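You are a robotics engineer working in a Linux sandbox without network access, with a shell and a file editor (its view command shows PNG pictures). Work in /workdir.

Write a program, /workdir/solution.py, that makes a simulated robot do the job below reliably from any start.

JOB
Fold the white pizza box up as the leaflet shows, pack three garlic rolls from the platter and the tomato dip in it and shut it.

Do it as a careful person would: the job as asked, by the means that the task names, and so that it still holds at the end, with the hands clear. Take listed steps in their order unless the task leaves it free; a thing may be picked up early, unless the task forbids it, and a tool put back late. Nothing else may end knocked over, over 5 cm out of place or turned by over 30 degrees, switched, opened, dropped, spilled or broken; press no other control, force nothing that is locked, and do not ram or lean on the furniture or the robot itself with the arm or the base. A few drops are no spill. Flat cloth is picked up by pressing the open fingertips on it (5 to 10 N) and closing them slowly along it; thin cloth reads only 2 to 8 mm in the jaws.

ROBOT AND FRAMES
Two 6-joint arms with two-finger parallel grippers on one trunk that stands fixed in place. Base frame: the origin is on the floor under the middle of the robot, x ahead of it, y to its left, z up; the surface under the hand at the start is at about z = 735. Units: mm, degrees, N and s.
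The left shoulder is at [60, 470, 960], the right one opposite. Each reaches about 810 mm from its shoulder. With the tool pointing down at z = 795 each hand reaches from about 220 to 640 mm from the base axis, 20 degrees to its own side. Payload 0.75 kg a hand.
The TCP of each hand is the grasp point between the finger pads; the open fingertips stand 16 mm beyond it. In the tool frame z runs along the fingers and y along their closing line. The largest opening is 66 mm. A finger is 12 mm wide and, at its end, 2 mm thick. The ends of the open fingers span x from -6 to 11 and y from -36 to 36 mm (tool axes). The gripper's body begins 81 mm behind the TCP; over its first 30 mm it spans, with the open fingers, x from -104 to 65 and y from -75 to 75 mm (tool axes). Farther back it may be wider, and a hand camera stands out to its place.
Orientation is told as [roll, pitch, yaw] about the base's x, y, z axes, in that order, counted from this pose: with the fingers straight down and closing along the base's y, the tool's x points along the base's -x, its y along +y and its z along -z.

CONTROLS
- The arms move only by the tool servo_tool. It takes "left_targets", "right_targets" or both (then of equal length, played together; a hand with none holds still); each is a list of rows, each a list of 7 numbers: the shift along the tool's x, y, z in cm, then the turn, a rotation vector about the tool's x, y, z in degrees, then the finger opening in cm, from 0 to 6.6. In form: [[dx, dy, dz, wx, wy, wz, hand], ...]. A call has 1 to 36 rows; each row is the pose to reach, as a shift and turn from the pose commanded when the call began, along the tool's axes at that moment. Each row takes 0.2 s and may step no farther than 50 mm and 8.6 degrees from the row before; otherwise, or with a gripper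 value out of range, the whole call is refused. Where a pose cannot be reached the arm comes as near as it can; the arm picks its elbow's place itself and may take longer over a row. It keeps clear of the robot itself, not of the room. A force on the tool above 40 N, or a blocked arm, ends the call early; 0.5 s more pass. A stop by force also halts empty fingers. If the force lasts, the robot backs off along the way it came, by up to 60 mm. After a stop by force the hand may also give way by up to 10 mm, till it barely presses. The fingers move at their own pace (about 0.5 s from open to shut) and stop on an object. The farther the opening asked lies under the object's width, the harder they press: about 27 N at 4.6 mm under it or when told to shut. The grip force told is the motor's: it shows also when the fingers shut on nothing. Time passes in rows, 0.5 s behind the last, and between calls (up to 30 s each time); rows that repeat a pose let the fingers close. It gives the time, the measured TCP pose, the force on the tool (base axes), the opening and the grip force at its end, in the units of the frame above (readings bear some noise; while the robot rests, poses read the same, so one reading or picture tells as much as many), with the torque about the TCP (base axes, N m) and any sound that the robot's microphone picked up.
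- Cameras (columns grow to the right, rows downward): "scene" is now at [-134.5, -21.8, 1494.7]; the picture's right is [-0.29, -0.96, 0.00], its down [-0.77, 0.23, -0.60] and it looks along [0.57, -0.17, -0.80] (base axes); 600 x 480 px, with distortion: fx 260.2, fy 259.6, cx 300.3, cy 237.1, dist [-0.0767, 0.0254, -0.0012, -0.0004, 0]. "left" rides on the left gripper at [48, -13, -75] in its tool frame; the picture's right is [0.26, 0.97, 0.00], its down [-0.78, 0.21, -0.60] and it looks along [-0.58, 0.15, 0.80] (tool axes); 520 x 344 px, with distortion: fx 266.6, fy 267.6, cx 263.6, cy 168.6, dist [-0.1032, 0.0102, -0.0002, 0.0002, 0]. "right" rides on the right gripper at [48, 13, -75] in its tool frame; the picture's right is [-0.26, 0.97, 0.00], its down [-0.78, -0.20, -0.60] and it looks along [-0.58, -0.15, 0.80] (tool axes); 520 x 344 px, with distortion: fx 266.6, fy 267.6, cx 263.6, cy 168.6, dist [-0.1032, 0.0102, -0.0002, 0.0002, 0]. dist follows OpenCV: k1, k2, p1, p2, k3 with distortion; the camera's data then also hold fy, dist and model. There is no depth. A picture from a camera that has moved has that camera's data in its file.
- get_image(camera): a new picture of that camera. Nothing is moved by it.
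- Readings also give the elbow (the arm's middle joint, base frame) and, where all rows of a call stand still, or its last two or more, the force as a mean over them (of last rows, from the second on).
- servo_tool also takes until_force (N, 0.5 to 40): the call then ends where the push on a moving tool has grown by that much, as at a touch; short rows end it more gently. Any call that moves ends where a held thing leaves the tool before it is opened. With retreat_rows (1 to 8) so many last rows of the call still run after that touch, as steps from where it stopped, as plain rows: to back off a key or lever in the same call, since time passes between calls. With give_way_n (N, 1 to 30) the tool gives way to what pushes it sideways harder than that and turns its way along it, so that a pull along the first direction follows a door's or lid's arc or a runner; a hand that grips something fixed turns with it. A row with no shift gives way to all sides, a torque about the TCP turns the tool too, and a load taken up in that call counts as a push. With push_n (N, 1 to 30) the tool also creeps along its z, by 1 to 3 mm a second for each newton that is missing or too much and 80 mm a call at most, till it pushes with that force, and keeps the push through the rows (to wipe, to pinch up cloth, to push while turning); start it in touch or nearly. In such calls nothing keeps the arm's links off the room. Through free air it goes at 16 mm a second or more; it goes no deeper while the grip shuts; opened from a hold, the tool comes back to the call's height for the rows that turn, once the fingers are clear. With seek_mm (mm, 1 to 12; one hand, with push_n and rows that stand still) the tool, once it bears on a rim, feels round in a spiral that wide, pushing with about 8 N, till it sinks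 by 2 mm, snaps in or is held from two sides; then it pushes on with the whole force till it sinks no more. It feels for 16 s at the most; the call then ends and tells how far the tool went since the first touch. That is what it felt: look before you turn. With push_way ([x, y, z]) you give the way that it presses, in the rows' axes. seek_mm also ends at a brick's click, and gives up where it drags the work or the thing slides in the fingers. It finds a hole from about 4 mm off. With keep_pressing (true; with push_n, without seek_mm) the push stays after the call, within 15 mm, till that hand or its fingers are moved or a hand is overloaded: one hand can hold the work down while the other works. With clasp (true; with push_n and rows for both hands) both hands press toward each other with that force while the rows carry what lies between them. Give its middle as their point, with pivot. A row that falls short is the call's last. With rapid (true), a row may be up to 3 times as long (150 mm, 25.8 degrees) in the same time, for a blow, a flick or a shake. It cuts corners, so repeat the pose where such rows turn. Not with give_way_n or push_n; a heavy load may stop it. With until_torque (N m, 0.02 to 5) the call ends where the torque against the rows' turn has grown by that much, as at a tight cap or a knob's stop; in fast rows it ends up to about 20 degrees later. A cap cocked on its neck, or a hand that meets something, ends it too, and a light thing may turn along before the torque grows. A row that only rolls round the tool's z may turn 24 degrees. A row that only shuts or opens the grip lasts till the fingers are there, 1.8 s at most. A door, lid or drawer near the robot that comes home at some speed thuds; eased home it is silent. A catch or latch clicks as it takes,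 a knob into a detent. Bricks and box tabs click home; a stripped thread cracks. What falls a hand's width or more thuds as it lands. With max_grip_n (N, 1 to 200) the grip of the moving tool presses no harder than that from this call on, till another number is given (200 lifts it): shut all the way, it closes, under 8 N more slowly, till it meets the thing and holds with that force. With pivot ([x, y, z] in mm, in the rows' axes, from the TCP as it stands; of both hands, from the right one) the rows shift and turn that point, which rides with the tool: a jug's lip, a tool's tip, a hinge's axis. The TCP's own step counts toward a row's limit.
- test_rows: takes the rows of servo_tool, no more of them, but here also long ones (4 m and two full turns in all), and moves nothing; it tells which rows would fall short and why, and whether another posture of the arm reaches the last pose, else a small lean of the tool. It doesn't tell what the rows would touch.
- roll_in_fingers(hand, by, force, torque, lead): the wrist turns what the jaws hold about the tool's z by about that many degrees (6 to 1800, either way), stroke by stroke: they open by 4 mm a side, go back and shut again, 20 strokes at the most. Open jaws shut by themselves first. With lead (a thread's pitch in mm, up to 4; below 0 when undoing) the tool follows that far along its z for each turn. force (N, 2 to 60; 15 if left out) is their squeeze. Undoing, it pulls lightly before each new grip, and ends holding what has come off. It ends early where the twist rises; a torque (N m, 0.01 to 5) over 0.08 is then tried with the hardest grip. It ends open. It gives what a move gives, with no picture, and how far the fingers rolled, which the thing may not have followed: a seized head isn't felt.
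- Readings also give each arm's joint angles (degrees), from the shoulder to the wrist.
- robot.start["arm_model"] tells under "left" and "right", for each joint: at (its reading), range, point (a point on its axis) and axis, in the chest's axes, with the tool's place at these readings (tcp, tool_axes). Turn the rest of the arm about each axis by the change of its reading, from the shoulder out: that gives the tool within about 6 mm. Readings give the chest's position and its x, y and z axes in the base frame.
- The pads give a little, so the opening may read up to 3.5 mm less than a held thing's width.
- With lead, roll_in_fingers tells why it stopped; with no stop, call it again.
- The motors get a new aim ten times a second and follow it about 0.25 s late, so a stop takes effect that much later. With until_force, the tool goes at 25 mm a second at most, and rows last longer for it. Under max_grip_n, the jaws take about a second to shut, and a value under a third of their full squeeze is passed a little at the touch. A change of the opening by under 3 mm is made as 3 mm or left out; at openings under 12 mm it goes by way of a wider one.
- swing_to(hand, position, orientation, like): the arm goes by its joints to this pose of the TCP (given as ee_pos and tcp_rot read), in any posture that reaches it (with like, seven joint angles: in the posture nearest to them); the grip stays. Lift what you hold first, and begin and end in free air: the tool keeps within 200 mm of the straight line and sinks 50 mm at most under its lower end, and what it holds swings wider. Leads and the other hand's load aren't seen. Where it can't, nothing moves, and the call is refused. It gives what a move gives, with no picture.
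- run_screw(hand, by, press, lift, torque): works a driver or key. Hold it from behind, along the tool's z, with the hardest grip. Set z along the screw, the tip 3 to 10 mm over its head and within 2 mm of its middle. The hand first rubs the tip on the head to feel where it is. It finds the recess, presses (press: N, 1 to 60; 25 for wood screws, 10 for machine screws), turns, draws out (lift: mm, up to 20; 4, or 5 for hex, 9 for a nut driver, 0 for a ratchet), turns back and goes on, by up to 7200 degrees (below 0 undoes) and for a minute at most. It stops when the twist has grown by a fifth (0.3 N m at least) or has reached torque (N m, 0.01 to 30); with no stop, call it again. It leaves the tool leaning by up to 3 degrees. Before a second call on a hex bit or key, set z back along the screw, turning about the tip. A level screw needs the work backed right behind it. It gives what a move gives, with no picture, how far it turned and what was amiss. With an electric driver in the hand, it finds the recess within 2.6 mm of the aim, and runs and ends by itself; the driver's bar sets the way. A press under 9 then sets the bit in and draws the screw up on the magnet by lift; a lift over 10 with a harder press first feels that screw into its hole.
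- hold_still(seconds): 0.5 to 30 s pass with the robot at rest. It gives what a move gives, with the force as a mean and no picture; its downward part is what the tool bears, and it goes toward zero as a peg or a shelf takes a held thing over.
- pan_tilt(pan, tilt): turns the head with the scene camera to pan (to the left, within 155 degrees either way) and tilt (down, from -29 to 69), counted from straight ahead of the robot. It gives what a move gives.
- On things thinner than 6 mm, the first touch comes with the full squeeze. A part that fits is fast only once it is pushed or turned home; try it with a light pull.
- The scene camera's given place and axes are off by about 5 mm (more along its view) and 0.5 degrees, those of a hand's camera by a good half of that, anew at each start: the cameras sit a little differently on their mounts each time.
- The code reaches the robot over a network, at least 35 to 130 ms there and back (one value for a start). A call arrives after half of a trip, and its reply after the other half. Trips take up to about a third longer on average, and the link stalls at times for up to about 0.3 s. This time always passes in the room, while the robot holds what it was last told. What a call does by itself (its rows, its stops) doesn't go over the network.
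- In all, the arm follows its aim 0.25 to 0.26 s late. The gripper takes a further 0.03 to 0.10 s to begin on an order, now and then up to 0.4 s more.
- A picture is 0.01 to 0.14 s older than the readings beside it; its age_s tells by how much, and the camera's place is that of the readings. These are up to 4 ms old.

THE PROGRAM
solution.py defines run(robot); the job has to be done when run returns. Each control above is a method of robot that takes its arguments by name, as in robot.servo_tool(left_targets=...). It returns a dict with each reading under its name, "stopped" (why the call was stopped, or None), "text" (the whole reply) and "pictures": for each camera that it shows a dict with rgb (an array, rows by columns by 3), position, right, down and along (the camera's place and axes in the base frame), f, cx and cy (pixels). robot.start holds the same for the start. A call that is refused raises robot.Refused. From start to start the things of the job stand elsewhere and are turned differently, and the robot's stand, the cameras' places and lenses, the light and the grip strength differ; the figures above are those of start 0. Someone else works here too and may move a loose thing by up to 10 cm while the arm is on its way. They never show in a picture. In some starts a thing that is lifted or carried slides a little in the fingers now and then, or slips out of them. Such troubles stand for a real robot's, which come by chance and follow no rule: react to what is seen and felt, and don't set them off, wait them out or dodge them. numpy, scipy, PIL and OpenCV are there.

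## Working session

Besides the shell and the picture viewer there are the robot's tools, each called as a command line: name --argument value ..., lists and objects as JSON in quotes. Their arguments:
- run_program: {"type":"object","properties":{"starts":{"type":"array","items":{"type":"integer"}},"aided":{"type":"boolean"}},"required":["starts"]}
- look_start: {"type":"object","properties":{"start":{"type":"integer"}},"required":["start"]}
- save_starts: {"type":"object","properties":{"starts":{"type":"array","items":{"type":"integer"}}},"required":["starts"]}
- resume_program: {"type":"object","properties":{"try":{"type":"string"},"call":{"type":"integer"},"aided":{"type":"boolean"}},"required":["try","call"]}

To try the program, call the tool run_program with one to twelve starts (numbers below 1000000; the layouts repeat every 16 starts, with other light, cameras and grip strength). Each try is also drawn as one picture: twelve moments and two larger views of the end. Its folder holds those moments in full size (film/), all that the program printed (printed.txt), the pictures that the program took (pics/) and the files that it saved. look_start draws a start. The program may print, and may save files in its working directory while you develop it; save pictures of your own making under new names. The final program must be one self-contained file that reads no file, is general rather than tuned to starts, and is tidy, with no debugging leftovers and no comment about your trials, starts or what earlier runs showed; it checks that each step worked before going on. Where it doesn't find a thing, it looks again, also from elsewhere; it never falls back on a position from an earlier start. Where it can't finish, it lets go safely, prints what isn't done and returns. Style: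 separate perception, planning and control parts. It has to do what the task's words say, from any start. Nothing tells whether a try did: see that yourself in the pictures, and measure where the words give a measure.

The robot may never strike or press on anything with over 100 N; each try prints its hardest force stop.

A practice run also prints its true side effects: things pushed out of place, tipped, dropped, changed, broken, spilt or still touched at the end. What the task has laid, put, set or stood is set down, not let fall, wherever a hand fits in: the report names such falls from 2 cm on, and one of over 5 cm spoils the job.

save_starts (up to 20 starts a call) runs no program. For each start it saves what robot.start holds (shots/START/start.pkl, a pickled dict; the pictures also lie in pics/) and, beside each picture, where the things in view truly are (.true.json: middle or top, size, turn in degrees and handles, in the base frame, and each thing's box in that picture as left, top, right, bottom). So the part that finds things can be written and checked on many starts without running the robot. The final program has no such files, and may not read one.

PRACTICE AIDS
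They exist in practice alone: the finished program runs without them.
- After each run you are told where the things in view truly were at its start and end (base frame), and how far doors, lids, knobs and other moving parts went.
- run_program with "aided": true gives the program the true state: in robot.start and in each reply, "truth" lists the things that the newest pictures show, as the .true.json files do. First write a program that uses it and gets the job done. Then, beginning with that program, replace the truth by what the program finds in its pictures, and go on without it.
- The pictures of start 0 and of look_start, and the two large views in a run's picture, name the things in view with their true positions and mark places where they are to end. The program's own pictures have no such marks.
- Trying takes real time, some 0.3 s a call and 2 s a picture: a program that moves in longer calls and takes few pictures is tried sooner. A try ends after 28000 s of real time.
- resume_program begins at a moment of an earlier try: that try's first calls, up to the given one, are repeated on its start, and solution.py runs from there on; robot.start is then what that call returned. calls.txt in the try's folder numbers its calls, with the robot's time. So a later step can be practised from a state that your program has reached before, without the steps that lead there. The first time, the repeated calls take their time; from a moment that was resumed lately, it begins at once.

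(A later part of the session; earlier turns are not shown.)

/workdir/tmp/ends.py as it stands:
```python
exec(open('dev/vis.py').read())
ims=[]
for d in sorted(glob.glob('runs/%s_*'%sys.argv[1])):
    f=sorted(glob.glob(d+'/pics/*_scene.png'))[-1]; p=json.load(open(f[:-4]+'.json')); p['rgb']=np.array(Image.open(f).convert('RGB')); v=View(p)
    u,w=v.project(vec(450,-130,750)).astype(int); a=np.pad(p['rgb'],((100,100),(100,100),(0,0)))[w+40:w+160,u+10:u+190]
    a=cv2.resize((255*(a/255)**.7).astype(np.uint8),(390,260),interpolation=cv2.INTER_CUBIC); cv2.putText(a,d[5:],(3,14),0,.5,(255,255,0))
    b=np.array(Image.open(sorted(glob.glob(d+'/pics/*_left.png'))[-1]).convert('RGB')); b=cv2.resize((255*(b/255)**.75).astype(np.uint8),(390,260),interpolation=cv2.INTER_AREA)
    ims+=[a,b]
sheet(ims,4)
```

View /workdir/tmp/a.jpg

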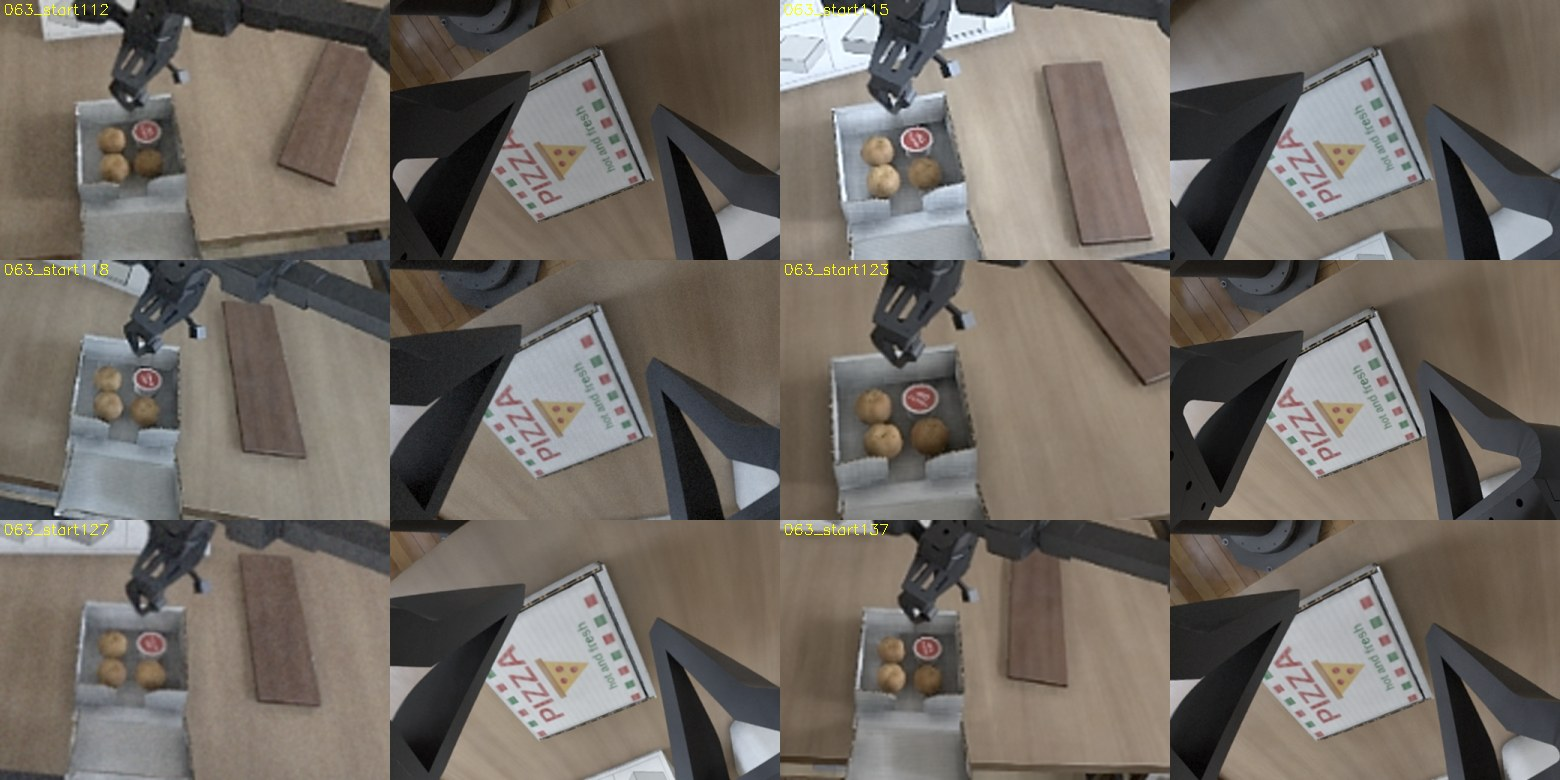

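run_program --starts '[129,114,116,117,119,120,122,124,125,126]'

```text
start 129: the program ran to its end; ended at 1138 s after 603 calls; force stops 1, the hardest at 46 N; side effects: none; picture: runs/064_start129/film.png
truly, at the start (base frame, mm): white pizza box middle [381.0, 103.0, 736.0], turned -139.0 degrees; garlic roll middle [332.0, -466.0, 760.0], turned -107.0 degrees; white pizza box inside top [382.0, 101.0, 738.0], turned -139.0 degrees; garlic roll middle [354.0, -389.0, 760.0], turned -67.0 degrees; garlic roll middle [377.0, -312.0, 760.0], turned -27.0 degrees; tomato dip middle [400.0, -236.0, 760.0], turned -17.0 degrees; platter middle [366.0, -351.0, 741.0], turned -17.0 degrees; white pizza box right side middle [299.0, 32.0, 736.0], turned to -0.0 degrees (shut 90.0, open 0.0); white pizza box right back ear middle [369.0, -49.0, 736.0], turned to 0.0 degrees (shut 90.0, open 0.0); white pizza box right front ear middle [229.0, 114.0, 736.0], turned to -0.0 degrees (shut 90.0, open 0.0); white pizza box back wall middle [451.0, 20.0, 736.0], turned to -0.0 degrees (shut 90.0, open 0.0); white pizza box front wall middle [311.0, 185.0, 736.0], turned to -0.0 degrees (shut 90.0, open 0.0); white pizza box right lid wing middle [447.0, -124.0, 736.0], turned to 0.0 degrees (shut 90.0, open 0.0); white pizza box wall top middle [291.0, 208.0, 736.0], turned to -0.0 degrees (shut 90.0, open 0.0); white pizza box inner wall middle [272.0, 230.0, 736.0], turned to -0.0 degrees (shut 90.0, open 0.0); white pizza box lid middle [518.0, -58.0, 736.0], turned to 0.0 degrees (shut 90.0, open 0.0)
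truly, at the end (base frame, mm): white pizza box middle [390.0, 205.0, 736.0], turned -180.0 degrees; white pizza box wall top middle [390.0, 284.0, 789.0], turned to 94.6 degrees (shut 90.0, open 0.0); white pizza box right lid wing middle [317.0, 200.0, 766.0], turned to 100.2 degrees (shut 90.0, open 0.0); white pizza box right side middle [309.0, 205.0, 763.0], turned to 89.8 degrees (shut 90.0, open 0.0); white pizza box lid middle [390.0, 198.0, 786.0], turned to 94.6 degrees (shut 90.0, open 0.0); white pizza box inner wall middle [390.0, 280.0, 763.0], turned to 84.7 degrees (shut 90.0, open 0.0); white pizza box front wall middle [390.0, 287.0, 763.0], turned to 89.5 degrees (shut 90.0, open 0.0); white pizza box lid flap middle [390.0, 275.0, 761.0], turned to 85.1 degrees (shut 90.0, open 0.0); white pizza box back wall middle [390.0, 122.0, 763.0], turned to 87.8 degrees (shut 90.0, open 0.0); white pizza box left side middle [472.0, 205.0, 763.0], turned to 89.8 degrees (shut 90.0, open 0.0); platter middle [366.0, -351.0, 741.0], turned -17.0 degrees
truly, parts that move: white pizza box right side turns from 90 (shut) to 0 (open) degrees: -0 at the start, -0 to 161.1 on the way, 89.8 at the end; white pizza box right back ear turns from 90 (shut) to 0 (open) degrees: 0 at the start, -78.2 to 161.9 on the way, 89.5 at the end; white pizza box right front ear turns from 90 (shut) to 0 (open) degrees: -0 at the start, -78.3 to 160.8 on the way, 89.6 at the end; white pizza box back wall turns from 90 (shut) to 0 (open) degrees: -0 at the start, -1.8 to 90.5 on the way, 87.8 at the end; white pizza box front wall turns from 90 (shut) to 0 (open) degrees: -0 at the start, -0.1 to 90.5 on the way, 89.5 at the end; white pizza box right lid wing turns from 90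 (shut) to 0 (open) degrees: 0 at the start, 0 to 172 on the way, 100.2 at the end; white pizza box wall top turns from 90 (shut) to 0 (open) degrees: -0 at the start, -0 to 97.9 on the way, 94.6 at the end; white pizza box inner wall turns from 90 (shut) to 0 (open) degrees: -0 at the start, -0 to 109.2 on the way, 84.7 at the end
The box is folded, packed and shut.

start 114: the program ran to its end; ended at 1041 s after 580 calls; force stops 1, the hardest at 42 N; side effects: none; picture: runs/064_start114/film.png
truly, at the start (base frame, mm): white pizza box middle [396.0, 226.0, 736.0], turned -153.0 degrees; garlic roll middle [433.0, -252.0, 760.0], turned -168.0 degrees; white pizza box inside top [397.0, 225.0, 738.0], turned -153.0 degrees; garlic roll middle [362.0, -215.0, 760.0], turned 152.0 degrees; garlic roll middle [503.0, -290.0, 760.0], turned -128.0 degrees; tomato dip middle [574.0, -328.0, 760.0], turned -118.0 degrees; platter middle [468.0, -271.0, 741.0], turned -118.0 degrees; white pizza box right back ear middle [349.0, 81.0, 736.0], turned to 0.0 degrees (shut 90.0, open 0.0); white pizza box right lid wing middle [407.0, -9.0, 736.0], turned to 0.0 degrees (shut 90.0, open 0.0); white pizza box back wall middle [445.0, 130.0, 736.0], turned to -0.0 degrees (shut 90.0, open 0.0); white pizza box lid middle [492.0, 38.0, 736.0], turned to 0.0 degrees (shut 90.0, open 0.0); white pizza box right side middle [300.0, 177.0, 736.0], turned to -0.0 degrees (shut 90.0, open 0.0); white pizza box lid flap middle [537.0, -49.0, 736.0], turned to 0.0 degrees (shut 90.0, open 0.0); white pizza box left lid wing middle [581.0, 80.0, 736.0], turned to 0.0 degrees (shut 90.0, open 0.0); white pizza box left back ear middle [541.0, 180.0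, 736.0], turned to 0.0 degrees (shut 90.0, open 0.0); white pizza box right front ear middle [251.0, 272.0, 736.0], turned to -0.0 degrees (shut 90.0, open 0.0)
truly, at the end (base frame, mm): white pizza box middle [386.0, 200.0, 736.0], turned 179.0 degrees; white pizza box wall top middle [387.0, 279.0, 789.0], turned to 94.5 degrees (shut 90.0, open 0.0); white pizza box right lid wing middle [312.0, 197.0, 769.0], turned to 99.4 degrees (shut 90.0, open 0.0); white pizza box lid middle [386.0, 193.0, 789.0], turned to 92.5 degrees (shut 90.0, open 0.0); white pizza box right side middle [305.0, 201.0, 763.0], turned to 89.8 degrees (shut 90.0, open 0.0); white pizza box lid flap middle [387.0, 270.0, 767.0], turned to 87.2 degrees (shut 90.0, open 0.0); white pizza box inner wall middle [387.0, 275.0, 763.0], turned to 84.8 degrees (shut 90.0, open 0.0); white pizza box front wall middle [387.0, 282.0, 763.0], turned to 89.5 degrees (shut 90.0, open 0.0); white pizza box back wall middle [385.0, 118.0, 763.0], turned to 87.7 degrees (shut 90.0, open 0.0); white pizza box left side middle [468.0, 199.0, 763.0], turned to 89.8 degrees (shut 90.0, open 0.0); platter middle [468.0, -271.0, 741.0], turned -118.0 degrees
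truly, parts that move: white pizza box right back ear turns from 90 (shut) to 0 (open) degrees: 0 at the start, -68.2 to 172 on the way, 89.5 at the end; white pizza box right lid wing turns from 90 (shut) to 0 (open) degrees: 0 at the start, 0 to 172 on the way, 99.4 at the end; white pizza box back wall turns from 90 (shut) to 0 (open) degrees: -0 at the start, -2.7 to 90.5 on the way, 87.7 at the end; white pizza box lid turns from 90 (shut) to 0 (open) degrees: 0 at the start, -1.6 to 92.5 on the way, 92.5 at the end; white pizza box right side turns from 90 (shut) to 0 (open) degrees: -0 at the start, -0 to 160.6 on the way, 89.8 at the end; white pizza box lid flap turns from 90 (shut) to 0 (open) degrees: 0 at the start, 0 to 116.5 on the way, 87.2 at the end; white pizza box left lid wing turns from 90 (shut) to 0 (open) degrees: 0 at the start, 0 to 172 on the way, 97.8 at the end; white pizza box left back ear turns from 90 (shut) to 0 (open) degrees: 0 at the start, -78.9 to 161.3 on the way, 89.5 at the end
The box is folded, packed and shut.

start 116: the program ran to its end; ended at 1032 s after 566 calls; force stops 3, the hardest at 48 N; side effects: none; picture: runs/064_start116/film.png
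truly, at the start (base frame, mm): white pizza box middle [407.0, 173.0, 736.0], turned -178.0 degrees; garlic roll middle [378.0, -264.0, 760.0], turned -163.0 degrees; white pizza box inside top [407.0, 172.0, 738.0], turned -178.0 degrees; garlic roll middle [452.0, -295.0, 760.0], turned -123.0 degrees; garlic roll middle [305.0, -233.0, 760.0], turned 157.0 degrees; tomato dip middle [525.0, -326.0, 760.0], turned -113.0 degrees; white pizza box right back ear middle [303.0, 62.0, 736.0], turned to 0.0 degrees (shut 90.0, open 0.0); white pizza box back wall middle [411.0, 65.0, 736.0], turned to -0.0 degrees (shut 90.0, open 0.0); white pizza box right lid wing middle [318.0, -45.0, 736.0], turned to 0.0 degrees (shut 90.0, open 0.0); white pizza box lid middle [415.0, -38.0, 736.0], turned to 0.0 degrees (shut 90.0, open 0.0); white pizza box right side middle [299.0, 169.0, 736.0], turned to -0.0 degrees (shut 90.0, open 0.0); white pizza box left back ear middle [519.0, 70.0, 736.0], turned to 0.0 degrees (shut 90.0, open 0.0); platter middle [415.0, -280.0, 741.0], turned -113.0 degrees; white pizza box left lid wing middle [513.0, -37.0, 736.0], turned to 0.0 degrees (shut 90.0, open 0.0); white pizza box lid flap middle [419.0, -136.0, 736.0], turned to 0.0 degrees (shut 90.0, open 0.0); white pizza box left side middle [515.0, 178.0, 736.0], turned to -0.0 degrees (shut 90.0, open 0.0)
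truly, at the end (base frame, mm): white pizza box middle [391.0, 201.0, 736.0], turned 179.0 degrees; white pizza box wall top middle [393.0, 279.0, 789.0], turned to 94.5 degrees (shut 90.0, open 0.0); white pizza box right lid wing middle [317.0, 198.0, 766.0], turned to 98.9 degrees (shut 90.0, open 0.0); white pizza box right side middle [309.0, 203.0, 763.0], turned to 89.8 degrees (shut 90.0, open 0.0); white pizza box lid middle [391.0, 194.0, 786.0], turned to 94.7 degrees (shut 90.0, open 0.0); white pizza box inner wall middle [393.0, 275.0, 763.0], turned to 84.7 degrees (shut 90.0, open 0.0); white pizza box front wall middle [393.0, 282.0, 763.0], turned to 89.5 degrees (shut 90.0, open 0.0); white pizza box lid flap middle [393.0, 271.0, 761.0], turned to 85.1 degrees (shut 90.0, open 0.0); white pizza box back wall middle [389.0, 118.0, 763.0], turned to 87.8 degrees (shut 90.0, open 0.0); white pizza box left side middle [472.0, 199.0, 763.0], turned to 89.8 degrees (shut 90.0, open 0.0); platter middle [415.0, -280.0, 741.0], turned -113.0 degrees
truly, parts that move: white pizza box right back ear turns from 90 (shut) to 0 (open) degrees: 0 at the start, -78.7 to 162.1 on the way, 89.5 at the end; white pizza box back wall turns from 90 (shut) to 0 (open) degrees: -0 at the start, -1.7 to 90.5 on the way, 87.8 at the end; white pizza box right lid wing turns from 90 (shut) to 0 (open) degrees: 0 at the start, 0 to 172 on the way, 98.9 at the end; white pizza box lid turns from 90 (shut) to 0 (open) degrees: 0 at the start, -0.6 to 94.7 on the way, 94.7 at the end; white pizza box right side turns from 90 (shut) to 0 (open) degrees: -0 at the start, -0 to 161.2 on the way, 89.8 at the end; white pizza box left back ear turns from 90 (shut) to 0 (open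) degrees: 0 at the start, -78.9 to 160.7 on the way, 89.5 at the end; white pizza box left lid wing turns from 90 (shut) to 0 (open) degrees: 0 at the start, 0 to 172 on the way, 97.9 at the end; white pizza box lid flap turns from 90 (shut) to 0 (open) degrees: 0 at the start, 0 to 110.1 on the way, 85.1 at the end
The box is folded, packed and shut.

start 117: the program ran to its end; ended at 1097 s after 589 calls; force stops 1, the hardest at 43 N; side effects: none; picture: runs/064_start117/film.png
truly, at the start (base frame, mm): white pizza box middle [343.0, 92.0, 736.0], turned -132.0 degrees; garlic roll middle [455.0, -260.0, 760.0], turned 86.0 degrees; white pizza box inside top [344.0, 91.0, 738.0], turned -132.0 degrees; garlic roll middle [534.0, -252.0, 760.0], turned 46.0 degrees; garlic roll middle [614.0, -244.0, 760.0], turned 6.0 degrees; tomato dip middle [375.0, -267.0, 760.0], turned 96.0 degrees; platter middle [494.0, -256.0, 741.0], turned 96.0 degrees; white pizza box right back ear middle [351.0, -60.0, 736.0], turned to 0.0 degrees (shut 90.0, open 0.0); white pizza box back wall middle [424.0, 20.0, 736.0], turned to -0.0 degrees (shut 90.0, open 0.0); white pizza box right side middle [271.0, 12.0, 736.0], turned to -0.0 degrees (shut 90.0, open 0.0); white pizza box right lid wing middle [438.0, -124.0, 736.0], turned to 0.0 degrees (shut 90.0, open 0.0); white pizza box lid middle [500.0, -49.0, 736.0], turned to 0.0 degrees (shut 90.0, open 0.0); white pizza box left back ear middle [495.0, 100.0, 736.0], turned to 0.0 degrees (shut 90.0, open 0.0); white pizza box left side middle [415.0, 172.0, 736.0], turned to -0.0 degrees (shut 90.0, open 0.0); white pizza box front wall middle [263.0, 164.0, 736.0], turned to -0.0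 degrees (shut 90.0, open 0.0); white pizza box wall top middle [240.0, 184.0, 736.0], turned to -0.0 degrees (shut 90.0, open 0.0)
truly, at the end (base frame, mm): white pizza box middle [382.0, 203.0, 736.0], turned -180.0 degrees; white pizza box wall top middle [382.0, 281.0, 789.0], turned to 94.1 degrees (shut 90.0, open 0.0); white pizza box right lid wing middle [309.0, 199.0, 769.0], turned to 99.9 degrees (shut 90.0, open 0.0); white pizza box lid middle [382.0, 196.0, 789.0], turned to 92.6 degrees (shut 90.0, open 0.0); white pizza box right side middle [301.0, 203.0, 763.0], turned to 89.8 degrees (shut 90.0, open 0.0); white pizza box lid flap middle [382.0, 273.0, 767.0], turned to 87.1 degrees (shut 90.0, open 0.0); white pizza box inner wall middle [382.0, 277.0, 763.0], turned to 85.1 degrees (shut 90.0, open 0.0); white pizza box front wall middle [382.0, 285.0, 763.0], turned to 89.5 degrees (shut 90.0, open 0.0); white pizza box back wall middle [383.0, 120.0, 763.0], turned to 87.7 degrees (shut 90.0, open 0.0); white pizza box left side middle [464.0, 203.0, 763.0], turned to 89.8 degrees (shut 90.0, open 0.0); platter middle [494.0, -256.0, 741.0], turned 96.0 degrees
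truly, parts that move: white pizza box right back ear turns from 90 (shut) to 0 (open) degrees: 0 at the start, -78.9 to 161.3 on the way, 89.5 at the end; white pizza box back wall turns from 90 (shut) to 0 (open) degrees: -0 at the start, -2 to 90.5 on the way, 87.7 at the end; white pizza box right side turns from 90 (shut) to 0 (open) degrees: -0 at the start, -0 to 161.6 on the way, 89.8 at the end; white pizza box right lid wing turns from 90 (shut) to 0 (open) degrees: 0 at the start, 0 to 172 on the way, 99.9 at the end; white pizza box lid turns from 90 (shut) to 0 (open) degrees: 0 at the start, -0.6 to 92.6 on the way, 92.6 at the end; white pizza box left back ear turns from 90 (shut) to 0 (open) degrees: 0 at the start, -78.9 to 161.2 on the way, 89.5 at the end; white pizza box left side turns from 90 (shut) to 0 (open) degrees: -0 at the start, -0 to 161.6 on the way, 89.8 at the end; white pizza box front wall turns from 90 (shut) to 0 (open) degrees: -0 at the start, -0.1 to 90.5 on the way, 89.5 at the end
The box is folded, packed and shut.

start 119: the program ran to its end; ended at 1085 s after 597 calls; force stops 1, the hardest at 47 N; side effects: none; picture: runs/064_start119/film.png
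truly, at the start (base frame, mm): white pizza box middle [381.0, 132.0, 736.0], turned -147.0 degrees; garlic roll middle [330.0, -322.0, 760.0], turned -156.0 degrees; white pizza box inside top [382.0, 131.0, 738.0], turned -147.0 degrees; garlic roll middle [476.0, -259.0, 760.0], turned -76.0 degrees; garlic roll middle [403.0, -290.0, 760.0], turned -116.0 degrees; tomato dip middle [550.0, -227.0, 760.0], turned -66.0 degrees; white pizza box right back ear middle [350.0, -17.0, 736.0], turned to 0.0 degrees (shut 90.0, open 0.0); white pizza box right side middle [291.0, 73.0, 736.0], turned to -0.0 degrees (shut 90.0, open 0.0); white pizza box back wall middle [441.0, 42.0, 736.0], turned to -0.0 degrees (shut 90.0, open 0.0); white pizza box right lid wing middle [418.0, -101.0, 736.0], turned to 0.0 degrees (shut 90.0, open 0.0); white pizza box lid middle [498.0, -44.0, 736.0], turned to 0.0 degrees (shut 90.0, open 0.0); white pizza box right front ear middle [232.0, 162.0, 736.0], turned to -0.0 degrees (shut 90.0, open 0.0); white pizza box left back ear middle [531.0, 102.0, 736.0], turned to 0.0 degrees (shut 90.0, open 0.0); white pizza box front wall middle [322.0, 222.0, 736.0], turned to -0.0 degrees (shut 90.0, open 0.0); white pizza box left side middle [472.0, 192.0, 736.0], turned to -0.0 degrees (shut 90.0, open 0.0); white pizza box wall top middle [305.0, 247.0, 736.0], turned to -0.0 degrees (shut 90.0, open 0.0)
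truly, at the end (base frame, mm): white pizza box middle [388.0, 207.0, 736.0], turned 179.0 degrees; white pizza box wall top middle [389.0, 285.0, 789.0], turned to 93.3 degrees (shut 90.0, open 0.0); white pizza box right lid wing middle [314.0, 204.0, 768.0], turned to 99.2 degrees (shut 90.0, open 0.0); white pizza box right side middle [307.0, 208.0, 763.0], turned to 89.7 degrees (shut 90.0, open 0.0); white pizza box lid middle [388.0, 199.0, 788.0], turned to 93.3 degrees (shut 90.0, open 0.0); white pizza box lid flap middle [389.0, 277.0, 765.0], turned to 86.5 degrees (shut 90.0, open 0.0); white pizza box inner wall middle [389.0, 281.0, 763.0], turned to 85.9 degrees (shut 90.0, open 0.0); white pizza box front wall middle [389.0, 288.0, 763.0], turned to 89.5 degrees (shut 90.0, open 0.0); white pizza box back wall middle [387.0, 124.0, 763.0], turned to 87.7 degrees (shut 90.0, open 0.0); white pizza box left side middle [470.0, 205.0, 763.0], turned to 89.7 degrees (shut 90.0, open 0.0); platter middle [440.0, -275.0, 741.0], turned -66.0 degrees
truly, parts that move: white pizza box right back ear turns from 90 (shut) to 0 (open) degrees: 0 at the start, -78.9 to 162.2 on the way, 89.5 at the end; white pizza box right side turns from 90 (shut) to 0 (open) degrees: -0 at the start, -0 to 161.5 on the way, 89.7 at the end; white pizza box back wall turns from 90 (shut) to 0 (open) degrees: -0 at the start, -5.5 to 90.5 on the way, 87.7 at the end; white pizza box right lid wing turns from 90 (shut) to 0 (open) degrees: 0 at the start, 0 to 172 on the way, 99.2 at the end; white pizza box lid turns from 90 (shut) to 0 (open) degrees: 0 at the start, -0.5 to 93.3 on the way, 93.3 at the end; white pizza box right front ear turns from 90 (shut) to 0 (open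) degrees: -0 at the start, -78.9 to 161 on the way, 89.6 at the end; white pizza box left back ear turns from 90 (shut) to 0 (open) degrees: 0 at the start, -78.9 to 160.8 on the way, 89.5 at the end; white pizza box front wall turns from 90 (shut) to 0 (open) degrees: -0 at the start, -0.1 to 90.5 on the way, 89.5 at the end
The box is folded, packed and shut.

start 120: the program ran to its end; ended at 1098 s after 582 calls; force stops 0; side effects: none; picture: runs/064_start120/film.png
truly, at the start (base frame, mm): white pizza box middle [354.0, 118.0, 736.0], turned -152.0 degrees; garlic roll middle [572.0, -283.0, 760.0], turned 12.0 degrees; white pizza box inside top [355.0, 117.0, 738.0], turned -152.0 degrees; garlic roll middle [494.0, -300.0, 760.0], turned 52.0 degrees; garlic roll middle [415.0, -317.0, 760.0], turned 92.0 degrees; tomato dip middle [337.0, -334.0, 760.0], turned 102.0 degrees; white pizza box back wall middle [405.0, 22.0, 736.0], turned to -0.0 degrees (shut 90.0, open 0.0); white pizza box right back ear middle [309.0, -27.0, 736.0], turned to 0.0 degrees (shut 90.0, open 0.0); white pizza box right side middle [258.0, 68.0, 736.0], turned to -0.0 degrees (shut 90.0, open 0.0); white pizza box lid middle [453.0, -69.0, 736.0], turned to 0.0 degrees (shut 90.0, open 0.0); white pizza box left back ear middle [500.0, 73.0, 736.0], turned to 0.0 degrees (shut 90.0, open 0.0); white pizza box right lid wing middle [368.0, -117.0, 736.0], turned to 0.0 degrees (shut 90.0, open 0.0); white pizza box left side middle [450.0, 169.0, 736.0], turned to -0.0 degrees (shut 90.0, open 0.0); platter middle [455.0, -309.0, 741.0], turned 102.0 degrees; white pizza box front wall middle [304.0, 214.0, 736.0], turned to -0.0 degrees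 (shut 90.0, open 0.0); white pizza box right front ear middle [209.0, 163.0, 736.0], turned to -0.0 degrees (shut 90.0, open 0.0)
truly, at the end (base frame, mm): white pizza box middle [381.0, 207.0, 736.0], turned 180.0 degrees; white pizza box wall top middle [381.0, 285.0, 789.0], turned to 93.4 degrees (shut 90.0, open 0.0); white pizza box right lid wing middle [307.0, 203.0, 768.0], turned to 99.7 degrees (shut 90.0, open 0.0); white pizza box right side middle [299.0, 207.0, 763.0], turned to 89.7 degrees (shut 90.0, open 0.0); white pizza box lid middle [381.0, 200.0, 788.0], turned to 93.4 degrees (shut 90.0, open 0.0); white pizza box lid flap middle [381.0, 277.0, 765.0], turned to 86.4 degrees (shut 90.0, open 0.0); white pizza box inner wall middle [381.0, 281.0, 763.0], turned to 85.8 degrees (shut 90.0, open 0.0); white pizza box front wall middle [381.0, 289.0, 763.0], turned to 89.5 degrees (shut 90.0, open 0.0); white pizza box back wall middle [381.0, 124.0, 763.0], turned to 87.7 degrees (shut 90.0, open 0.0); white pizza box left side middle [463.0, 207.0, 763.0], turned to 89.7 degrees (shut 90.0, open 0.0); platter middle [455.0, -309.0, 741.0], turned 102.0 degrees
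truly, parts that move: white pizza box back wall turns from 90 (shut) to 0 (open) degrees: -0 at the start, -0.4 to 90.5 on the way, 87.7 at the end; white pizza box right back ear turns from 90 (shut) to 0 (open) degrees: 0 at the start, -78.9 to 161.3 on the way, 89.5 at the end; white pizza box right side turns from 90 (shut) to 0 (open) degrees: -0 at the start, -0 to 162 on the way, 89.7 at the end; white pizza box lid turns from 90 (shut) to 0 (open) degrees: 0 at the start, -1.4 to 93.4 on the way, 93.4 at the end; white pizza box left back ear turns from 90 (shut) to 0 (open) degrees: 0 at the start, -78.9 to 161 on the way, 89.5 at the end; white pizza box right lid wing turns from 90 (shut) to 0 (open) degrees: 0 at the start, 0 to 172 on the way, 99.7 at the end; white pizza box left side turns from 90 (shut) to 0 (open) degrees: -0 at the start, -0 to 161.6 on the way, 89.7 at the end; white pizza box front wall turns from 90 (shut) to 0 (open) degrees: -0 at the start, -0.1 to 90.5 on the way, 89.5 at the end
The box is folded, packed and shut.

start 122: the program ran to its end; ended at 1040 s after 576 calls; force stops 0; side effects: none; picture: runs/064_start122/film.png
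truly, at the start (base frame, mm): white pizza box middle [342.0, 153.0, 736.0], turned -148.0 degrees; garlic roll middle [376.0, -377.0, 760.0], turned -8.0 degrees; white pizza box inside top [343.0, 152.0, 738.0], turned -148.0 degrees; garlic roll middle [430.0, -437.0, 760.0], turned -48.0 degrees; garlic roll middle [323.0, -317.0, 760.0], turned 32.0 degrees; tomato dip middle [270.0, -258.0, 760.0], turned 42.0 degrees; white pizza box right back ear middle [307.0, 5.0, 736.0], turned to 0.0 degrees (shut 90.0, open 0.0); white pizza box right lid wing middle [372.0, -81.0, 736.0], turned to 0.0 degrees (shut 90.0, open 0.0); white pizza box right side middle [250.0, 96.0, 736.0], turned to -0.0 degrees (shut 90.0, open 0.0); white pizza box back wall middle [399.0, 61.0, 736.0], turned to -0.0 degrees (shut 90.0, open 0.0); white pizza box lid middle [453.0, -27.0, 736.0], turned to 0.0 degrees (shut 90.0, open 0.0); white pizza box lid flap middle [504.0, -111.0, 736.0], turned to 0.0 degrees (shut 90.0, open 0.0); platter middle [350.0, -347.0, 741.0], turned 42.0 degrees; white pizza box right front ear middle [194.0, 188.0, 736.0], turned to -0.0 degrees (shut 90.0, open 0.0); white pizza box left lid wing middle [538.0, 21.0, 736.0], turned to 0.0 degrees (shut 90.0, open 0.0); white pizza box left back ear middle [490.0, 118.0, 736.0], turned to 0.0 degrees (shut 90.0, open 0.0)
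truly, at the end (base frame, mm): white pizza box middle [386.0, 203.0, 736.0], turned 180.0 degrees; white pizza box wall top middle [386.0, 282.0, 789.0], turned to 94.6 degrees (shut 90.0, open 0.0); white pizza box right lid wing middle [312.0, 199.0, 769.0], turned to 98.9 degrees (shut 90.0, open 0.0); white pizza box right side middle [304.0, 203.0, 763.0], turned to 89.8 degrees (shut 90.0, open 0.0); white pizza box lid middle [386.0, 196.0, 789.0], turned to 92.5 degrees (shut 90.0, open 0.0); white pizza box lid flap middle [386.0, 273.0, 767.0], turned to 87.2 degrees (shut 90.0, open 0.0); white pizza box inner wall middle [386.0, 278.0, 763.0], turned to 84.6 degrees (shut 90.0, open 0.0); white pizza box front wall middle [386.0, 285.0, 763.0], turned to 89.5 degrees (shut 90.0, open 0.0); white pizza box back wall middle [386.0, 120.0, 763.0], turned to 87.7 degrees (shut 90.0, open 0.0); white pizza box left side middle [468.0, 203.0, 763.0], turned to 89.8 degrees (shut 90.0, open 0.0); platter middle [350.0, -347.0, 741.0], turned 42.0 degrees; small wash basket middle [645.0, 500.0, 785.0], turned -86.0 degrees; pizza box leaflet middle [709.0, 95.0, 868.0], turned -85.0 degrees; blue t-shirt middle [635.0, 522.0, 783.0], its own corners (two of the hem, then the upper outer ends) [[541.0, 507.0, 742.0], [645.0, 542.0, 741.0], [565.0, 386.0, 751.0], [562.0, 577.0, 740.0]], the middle of its top edge [749.0, 497.0, 743.0], 12% lying open
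truly, parts that move: white pizza box right back ear turns from 90 (shut) to 0 (open) degrees: 0 at the start, -78.9 to 162.3 on the way, 89.5 at the end; white pizza box right lid wing turns from 90 (shut) to 0 (open) degrees: 0 at the start, 0 to 172 on the way, 98.9 at the end; white pizza box right side turns from 90 (shut) to 0 (open) degrees: -0 at the start, -0 to 162.1 on the way, 89.8 at the end; white pizza box back wall turns from 90 (shut) to 0 (open) degrees: -0 at the start, -1.6 to 90.5 on the way, 87.7 at the end; white pizza box lid turns from 90 (shut) to 0 (open) degrees: 0 at the start, -1.4 to 92.6 on the way, 92.5 at the end; white pizza box lid flap turns from 90 (shut) to 0 (open) degrees: 0 at the start, 0 to 113 on the way, 87.2 at the end; white pizza box right front ear turns from 90 (shut) to 0 (open) degrees: -0 at the start, -78.9 to 161.6 on the way, 89.6 at the end; white pizza box left lid wing turns from 90 (shut) to 0 (open) degrees: 0 at the start, 0 to 172 on the way, 98.6 at the end
The box is folded, packed and shut.

start 124: the program ran to its end; ended at 1054 s after 569 calls; force stops 1, the hardest at 47 N; side effects: none; picture: runs/064_start124/film.png
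truly, at the start (base frame, mm): white pizza box middle [378.0, 162.0, 736.0], turned -165.0 degrees; garlic roll middle [408.0, -286.0, 760.0], turned 72.0 degrees; white pizza box inside top [379.0, 161.0, 738.0], turned -165.0 degrees; garlic roll middle [475.0, -244.0, 760.0], turned 32.0 degrees; garlic roll middle [340.0, -329.0, 760.0], turned 112.0 degrees; tomato dip middle [273.0, -372.0, 760.0], turned 122.0 degrees; platter middle [374.0, -308.0, 741.0], turned 122.0 degrees; white pizza box right back ear middle [302.0, 30.0, 736.0], turned to 0.0 degrees (shut 90.0, open 0.0); white pizza box right lid wing middle [340.0, -70.0, 736.0], turned to 0.0 degrees (shut 90.0, open 0.0); white pizza box right side middle [274.0, 134.0, 736.0], turned to -0.0 degrees (shut 90.0, open 0.0); white pizza box back wall middle [406.0, 58.0, 736.0], turned to -0.0 degrees (shut 90.0, open 0.0); white pizza box lid flap middle [459.0, -137.0, 736.0], turned to 0.0 degrees (shut 90.0, open 0.0); white pizza box lid middle [433.0, -42.0, 736.0], turned to 0.0 degrees (shut 90.0, open 0.0); white pizza box right front ear middle [246.0, 238.0, 736.0], turned to -0.0 degrees (shut 90.0, open 0.0); white pizza box left back ear middle [511.0, 86.0, 736.0], turned to 0.0 degrees (shut 90.0, open 0.0); white pizza box left lid wing middle [528.0, -20.0, 736.0], turned to 0.0 degrees (shut 90.0, open 0.0)
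truly, at the end (base frame, mm): white pizza box middle [385.0, 201.0, 736.0], turned 179.0 degrees; white pizza box wall top middle [386.0, 279.0, 789.0], turned to 94.6 degrees (shut 90.0, open 0.0); white pizza box right lid wing middle [311.0, 198.0, 769.0], turned to 100.0 degrees (shut 90.0, open 0.0); white pizza box lid middle [384.0, 194.0, 789.0], turned to 92.7 degrees (shut 90.0, open 0.0); white pizza box right side middle [303.0, 202.0, 763.0], turned to 89.8 degrees (shut 90.0, open 0.0); white pizza box lid flap middle [386.0, 271.0, 766.0], turned to 87.0 degrees (shut 90.0, open 0.0); white pizza box inner wall middle [386.0, 275.0, 763.0], turned to 84.7 degrees (shut 90.0, open 0.0); white pizza box front wall middle [386.0, 283.0, 763.0], turned to 89.5 degrees (shut 90.0, open 0.0); white pizza box back wall middle [383.0, 118.0, 763.0], turned to 87.7 degrees (shut 90.0, open 0.0); white pizza box left side middle [466.0, 199.0, 763.0], turned to 89.9 degrees (shut 90.0, open 0.0); platter middle [374.0, -308.0, 741.0], turned 122.0 degrees; small wash basket middle [646.0, 485.0, 785.0], turned -92.0 degrees; blue t-shirt middle [638.0, 508.0, 783.0], its own corners (two of the hem, then the upper outer ends) [[543.0, 503.0, 742.0], [650.0, 527.0, 741.0], [554.0, 381.0, 751.0], [571.0, 570.0, 740.0]], the middle of its top edge [749.0, 471.0, 743.0], 12% lying open
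truly, parts that move: white pizza box right back ear turns from 90 (shut) to 0 (open) degrees: 0 at the start, -78.9 to 159.8 on the way, 89.5 at the end; white pizza box right lid wing turns from 90 (shut) to 0 (open) degrees: 0 at the start, 0 to 172 on the way, 100 at the end; white pizza box right side turns from 90 (shut) to 0 (open) degrees: -0 at the start, -0 to 161.8 on the way, 89.8 at the end; white pizza box back wall turns from 90 (shut) to 0 (open) degrees: -0 at the start, -1.7 to 90.5 on the way, 87.7 at the end; white pizza box lid flap turns from 90 (shut) to 0 (open) degrees: 0 at the start, 0 to 115.6 on the way, 87 at the end; white pizza box lid turns from 90 (shut) to 0 (open) degrees: 0 at the start, -0.6 to 92.7 on the way, 92.7 at the end; white pizza box right front ear turns from 90 (shut) to 0 (open) degrees: -0 at the start, -78.9 to 161.2 on the way, 89.6 at the end; white pizza box left back ear turns from 90 (shut) to 0 (open) degrees: 0 at the start, -78.9 to 160.5 on the way, 89.5 at the end
The box is folded, packed and shut.

start 125: the program ran to its end; ended at 1119 s after 572 calls; force stops 0; side effects: none; picture: runs/064_start125/film.png
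truly, at the start (base frame, mm): white pizza box middle [411.0, 253.0, 736.0], turned -149.0 degrees; garlic roll middle [561.0, -308.0, 760.0], turned 132.0 degrees; white pizza box inside top [412.0, 252.0, 738.0], turned -149.0 degrees; garlic roll middle [660.0, -182.0, 760.0], turned 52.0 degrees; garlic roll middle [611.0, -245.0, 760.0], turned 92.0 degrees; tomato dip middle [512.0, -371.0, 760.0], turned 142.0 degrees; white pizza box right back ear middle [374.0, 105.0, 736.0], turned to 0.0 degrees (shut 90.0, open 0.0); white pizza box right side middle [318.0, 197.0, 736.0], turned to -0.0 degrees (shut 90.0, open 0.0); white pizza box back wall middle [467.0, 160.0, 736.0], turned to -0.0 degrees (shut 90.0, open 0.0); white pizza box right lid wing middle [438.0, 19.0, 736.0], turned to 0.0 degrees (shut 90.0, open 0.0); white pizza box right front ear middle [263.0, 289.0, 736.0], turned to -0.0 degrees (shut 90.0, open 0.0); white pizza box lid middle [520.0, 72.0, 736.0], turned to 0.0 degrees (shut 90.0, open 0.0); white pizza box front wall middle [355.0, 346.0, 736.0], turned to -0.0 degrees (shut 90.0, open 0.0); white pizza box left back ear middle [559.0, 217.0, 736.0], turned to 0.0 degrees (shut 90.0, open 0.0); white pizza box wall top middle [339.0, 371.0, 736.0], turned to -0.0 degrees (shut 90.0, open 0.0); white pizza box left side middle [503.0, 309.0, 736.0], turned to -0.0 degrees (shut 90.0, open 0.0)
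truly, at the end (base frame, mm): white pizza box middle [392.0, 203.0, 736.0], turned 179.0 degrees; white pizza box wall top middle [393.0, 281.0, 789.0], turned to 93.9 degrees (shut 90.0, open 0.0); white pizza box right lid wing middle [318.0, 200.0, 769.0], turned to 100.2 degrees (shut 90.0, open 0.0); white pizza box right side middle [310.0, 204.0, 763.0], turned to 89.8 degrees (shut 90.0, open 0.0); white pizza box lid middle [392.0, 196.0, 789.0], turned to 92.6 degrees (shut 90.0, open 0.0); white pizza box lid flap middle [393.0, 273.0, 767.0], turned to 87.1 degrees (shut 90.0, open 0.0); white pizza box inner wall middle [393.0, 278.0, 763.0], turned to 85.3 degrees (shut 90.0, open 0.0); white pizza box front wall middle [393.0, 285.0, 763.0], turned to 89.5 degrees (shut 90.0, open 0.0); white pizza box back wall middle [390.0, 120.0, 763.0], turned to 87.7 degrees (shut 90.0, open 0.0); white pizza box left side middle [473.0, 202.0, 763.0], turned to 89.8 degrees (shut 90.0, open 0.0); platter middle [586.0, -276.0, 741.0], turned 142.0 degrees
truly, parts that move: white pizza box right back ear turns from 90 (shut) to 0 (open) degrees: 0 at the start, -78.7 to 172 on the way, 89.5 at the end; white pizza box right side turns from 90 (shut) to 0 (open) degrees: -0 at the start, -0 to 161.2 on the way, 89.8 at the end; white pizza box back wall turns from 90 (shut) to 0 (open) degrees: -0 at the start, -1.2 to 90.5 on the way, 87.7 at the end; white pizza box right lid wing turns from 90 (shut) to 0 (open) degrees: 0 at the start, 0 to 172 on the way, 100.2 at the end; white pizza box right front ear turns from 90 (shut) to 0 (open) degrees: -0 at the start, -78.8 to 161.9 on the way, 89.6 at the end; white pizza box lid turns from 90 (shut) to 0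 (open) degrees: 0 at the start, -1.5 to 92.6 on the way, 92.6 at the end; white pizza box front wall turns from 90 (shut) to 0 (open) degrees: -0 at the start, -0.2 to 90.5 on the way, 89.5 at the end; white pizza box left back ear turns from 90 (shut) to 0 (open) degrees: 0 at the start, -78.9 to 161.3 on the way, 89.5 at the end
The box is folded, packed and shut.

start 126: the program ran to its end; ended at 1062 s after 569 calls; force stops 0; side effects: none; picture: runs/064_start126/film.png
truly, at the start (base frame, mm): white pizza box middle [452.0, 166.0, 736.0], turned -168.0 degrees; garlic roll middle [445.0, -219.0, 760.0], turned 65.0 degrees; white pizza box inside top [452.0, 164.0, 738.0], turned -168.0 degrees; garlic roll middle [412.0, -291.0, 760.0], turned 105.0 degrees; garlic roll middle [378.0, -364.0, 760.0], turned 145.0 degrees; tomato dip middle [345.0, -436.0, 760.0], turned 155.0 degrees; white pizza box right back ear middle [369.0, 38.0, 736.0], turned to 0.0 degrees (shut 90.0, open 0.0); white pizza box right lid wing middle [401.0, -65.0, 736.0], turned to 0.0 degrees (shut 90.0, open 0.0); white pizza box right side middle [346.0, 143.0, 736.0], turned to -0.0 degrees (shut 90.0, open 0.0); white pizza box back wall middle [474.0, 60.0, 736.0], turned to -0.0 degrees (shut 90.0, open 0.0); white pizza box lid middle [496.0, -41.0, 736.0], turned to 0.0 degrees (shut 90.0, open 0.0); white pizza box lid flap middle [516.0, -137.0, 736.0], turned to 0.0 degrees (shut 90.0, open 0.0); platter middle [395.0, -327.0, 741.0], turned 155.0 degrees; white pizza box right front ear middle [324.0, 248.0, 736.0], turned to -0.0 degrees (shut 90.0, open 0.0); white pizza box left back ear middle [580.0, 83.0, 736.0], turned to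 0.0 degrees (shut 90.0, open 0.0); white pizza box left lid wing middle [592.0, -24.0, 736.0], turned to 0.0 degrees (shut 90.0, open 0.0)
truly, at the end (base frame, mm): white pizza box middle [379.0, 212.0, 736.0], turned -180.0 degrees; white pizza box wall top middle [379.0, 290.0, 789.0], turned to 94.0 degrees (shut 90.0, open 0.0); white pizza box right lid wing middle [306.0, 207.0, 769.0], turned to 99.5 degrees (shut 90.0, open 0.0); white pizza box right side middle [298.0, 211.0, 763.0], turned to 89.7 degrees (shut 90.0, open 0.0); white pizza box lid middle [379.0, 205.0, 789.0], turned to 92.6 degrees (shut 90.0, open 0.0); white pizza box lid flap middle [379.0, 282.0, 767.0], turned to 87.1 degrees (shut 90.0, open 0.0); white pizza box inner wall middle [379.0, 286.0, 763.0], turned to 85.2 degrees (shut 90.0, open 0.0); white pizza box front wall middle [379.0, 294.0, 763.0], turned to 89.5 degrees (shut 90.0, open 0.0); white pizza box back wall middle [380.0, 129.0, 763.0], turned to 87.7 degrees (shut 90.0, open 0.0); white pizza box left side middle [461.0, 212.0, 763.0], turned to 90.1 degrees (shut 90.0, open 0.0); platter middle [393.0, -330.0, 741.0], turned 156.0 degrees
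truly, parts that move: white pizza box right back ear turns from 90 (shut) to 0 (open) degrees: 0 at the start, -70.1 to 161.8 on the way, 89.5 at the end; white pizza box right lid wing turns from 90 (shut) to 0 (open) degrees: 0 at the start, 0 to 172 on the way, 99.5 at the end; white pizza box right side turns from 90 (shut) to 0 (open) degrees: -0 at the start, -0 to 160.9 on the way, 89.7 at the end; white pizza box back wall turns from 90 (shut) to 0 (open) degrees: -0 at the start, -5.3 to 90.5 on the way, 87.7 at the end; white pizza box lid turns from 90 (shut) to 0 (open) degrees: 0 at the start, -0.6 to 92.6 on the way, 92.6 at the end; white pizza box lid flap turns from 90 (shut) to 0 (open) degrees: 0 at the start, 0 to 112.9 on the way, 87.1 at the end; white pizza box right front ear turns from 90 (shut) to 0 (open) degrees: -0 at the start, -77.6 to 159.5 on the way, 89.6 at the end; white pizza box left back ear turns from 90 (shut) to 0 (open) degrees: 0 at the start, -78.9 to 162.7 on the way, 89.5 at the end
The box is folded, packed and shut.
```

```bash
cd /workdir && cmp solution.py old/solution_063.py && echo same && python3 tmp/ends.py 064 && ls -la tmp/a.jpg && wc -l solution.py
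```

```text
same
-rw-r--r-- 1 agent agent 306442 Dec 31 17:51 tmp/a.jpg
1987 solution.py
```

```bash
cd /workdir && grep -n -i -E "truth|trial|start [0-9]|run [0-9]|open\(|imwrite|\.save|pickle|debug|TODO|XXX|earlier|practice" solution.py | head -40; echo ---; grep -n "print(" solution.py | head -40; echo ---; sed -n 1,80p solution.py
```

```text
489:        trial = box.but({name: angle})
490:        score = support(trial, view, 4) - ((angle - expected) / spread) ** 2
491:        best = max(best, (score, trial), key=lambda pair: pair[0])
1559:            todo = [name for name in names[::-1] if self.box.angles[name] < upright]
1560:            if not todo:
1566:            for name in todo:
1570:            self.locate(PANELS[names[0]].hinge[1], {**{name: 25 for name in todo}, **ears}, view[0] / 2, -27)
---
1985:            print(f"Stopped: {problem}. Not done: {'; '.join(name for name, _ in steps[index:])}.")
1987:    print("The box is folded, packed and shut.")
---
"""Folds a pizza box from its flat blank, packs three garlic rolls and a dip in it, and shuts it.

Perception fits a model of the blank to the cameras' pictures, and learns the arms' errors as it does so. Planning turns
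that model into poses for the hands. Control plays them on the soft arms, and checks each step before the next.
"""
import re

import cv2
import numpy as np
from scipy.linalg import block_diag
from scipy.spatial.transform import Rotation

# ----------------------------------------------------------------------------------------------
# Geometry (mm and degrees throughout)
# ----------------------------------------------------------------------------------------------

TABLE = 735.0
EX, EY, UP = np.eye(3)
HANDS = ("left", "right")
TOOL_DOWN = np.diag([-1.0, 1.0, -1.0])
WIDE = 66.0
TIP = np.array([3.5, 0, 15.7])


def vec(*values):
    return np.array(values, float)


def unit(v):
    return np.asarray(v, float) / np.linalg.norm(v)


def cos_sin(angle):
    return np.cos(np.radians(angle)), np.sin(np.radians(angle))


def cross_matrix(v):
    return np.cross(np.eye(3), v)


def turn(rotation_vector):
    """Rotation matrix of a rotation vector."""
    return cv2.Rodrigues(np.radians(np.asarray(rotation_vector, float)))[0]


def turn_of(matrix):
    """Rotation vector of a rotation matrix."""
    return np.degrees(Rotation.from_matrix(matrix).as_rotvec())


def tool_axes(roll_pitch_yaw):
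    return Rotation.from_euler("xyz", roll_pitch_yaw, degrees=True).as_matrix() @ TOOL_DOWN


def tool(heading, pitch=0.0):
    """Tool axes with the hand camera looking toward `heading` and the fingers pitched that way."""
    return turn(UP * heading) @ turn(-EY * pitch) @ TOOL_DOWN


def wrap(angle):
    return (angle + 180.0) % 360.0 - 180.0


class Pose:
    """A pose of the tool, with the finger opening and the force that it is to exert there."""

    def __init__(self, place, axes, opening, force=(0, 0, 0)):
        self.place, self.axes = np.array(place, float), np.array(axes, float)
        self.opening, self.force = float(opening), np.array(force, float)

    @staticmethod
    def at_tip(tip, axes, opening, finger=0, force=(0, 0, 0)):
        """The pose that has a fingertip (-1 or +1 along the tool's y; 0 for their middle) at `tip`."""
        return Pose(tip - axes @ (TIP + EY * finger * opening / 2), axes, opening, force)

    def tip(self, finger=0):
        return self.place + self.axes @ (TIP + EY * finger * self.opening / 2)

    def but(self, shift=(0, 0, 0), opening=None, force=None):
        return Pose(self.place + shift, self.axes, self.opening if opening is None else opening,
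```

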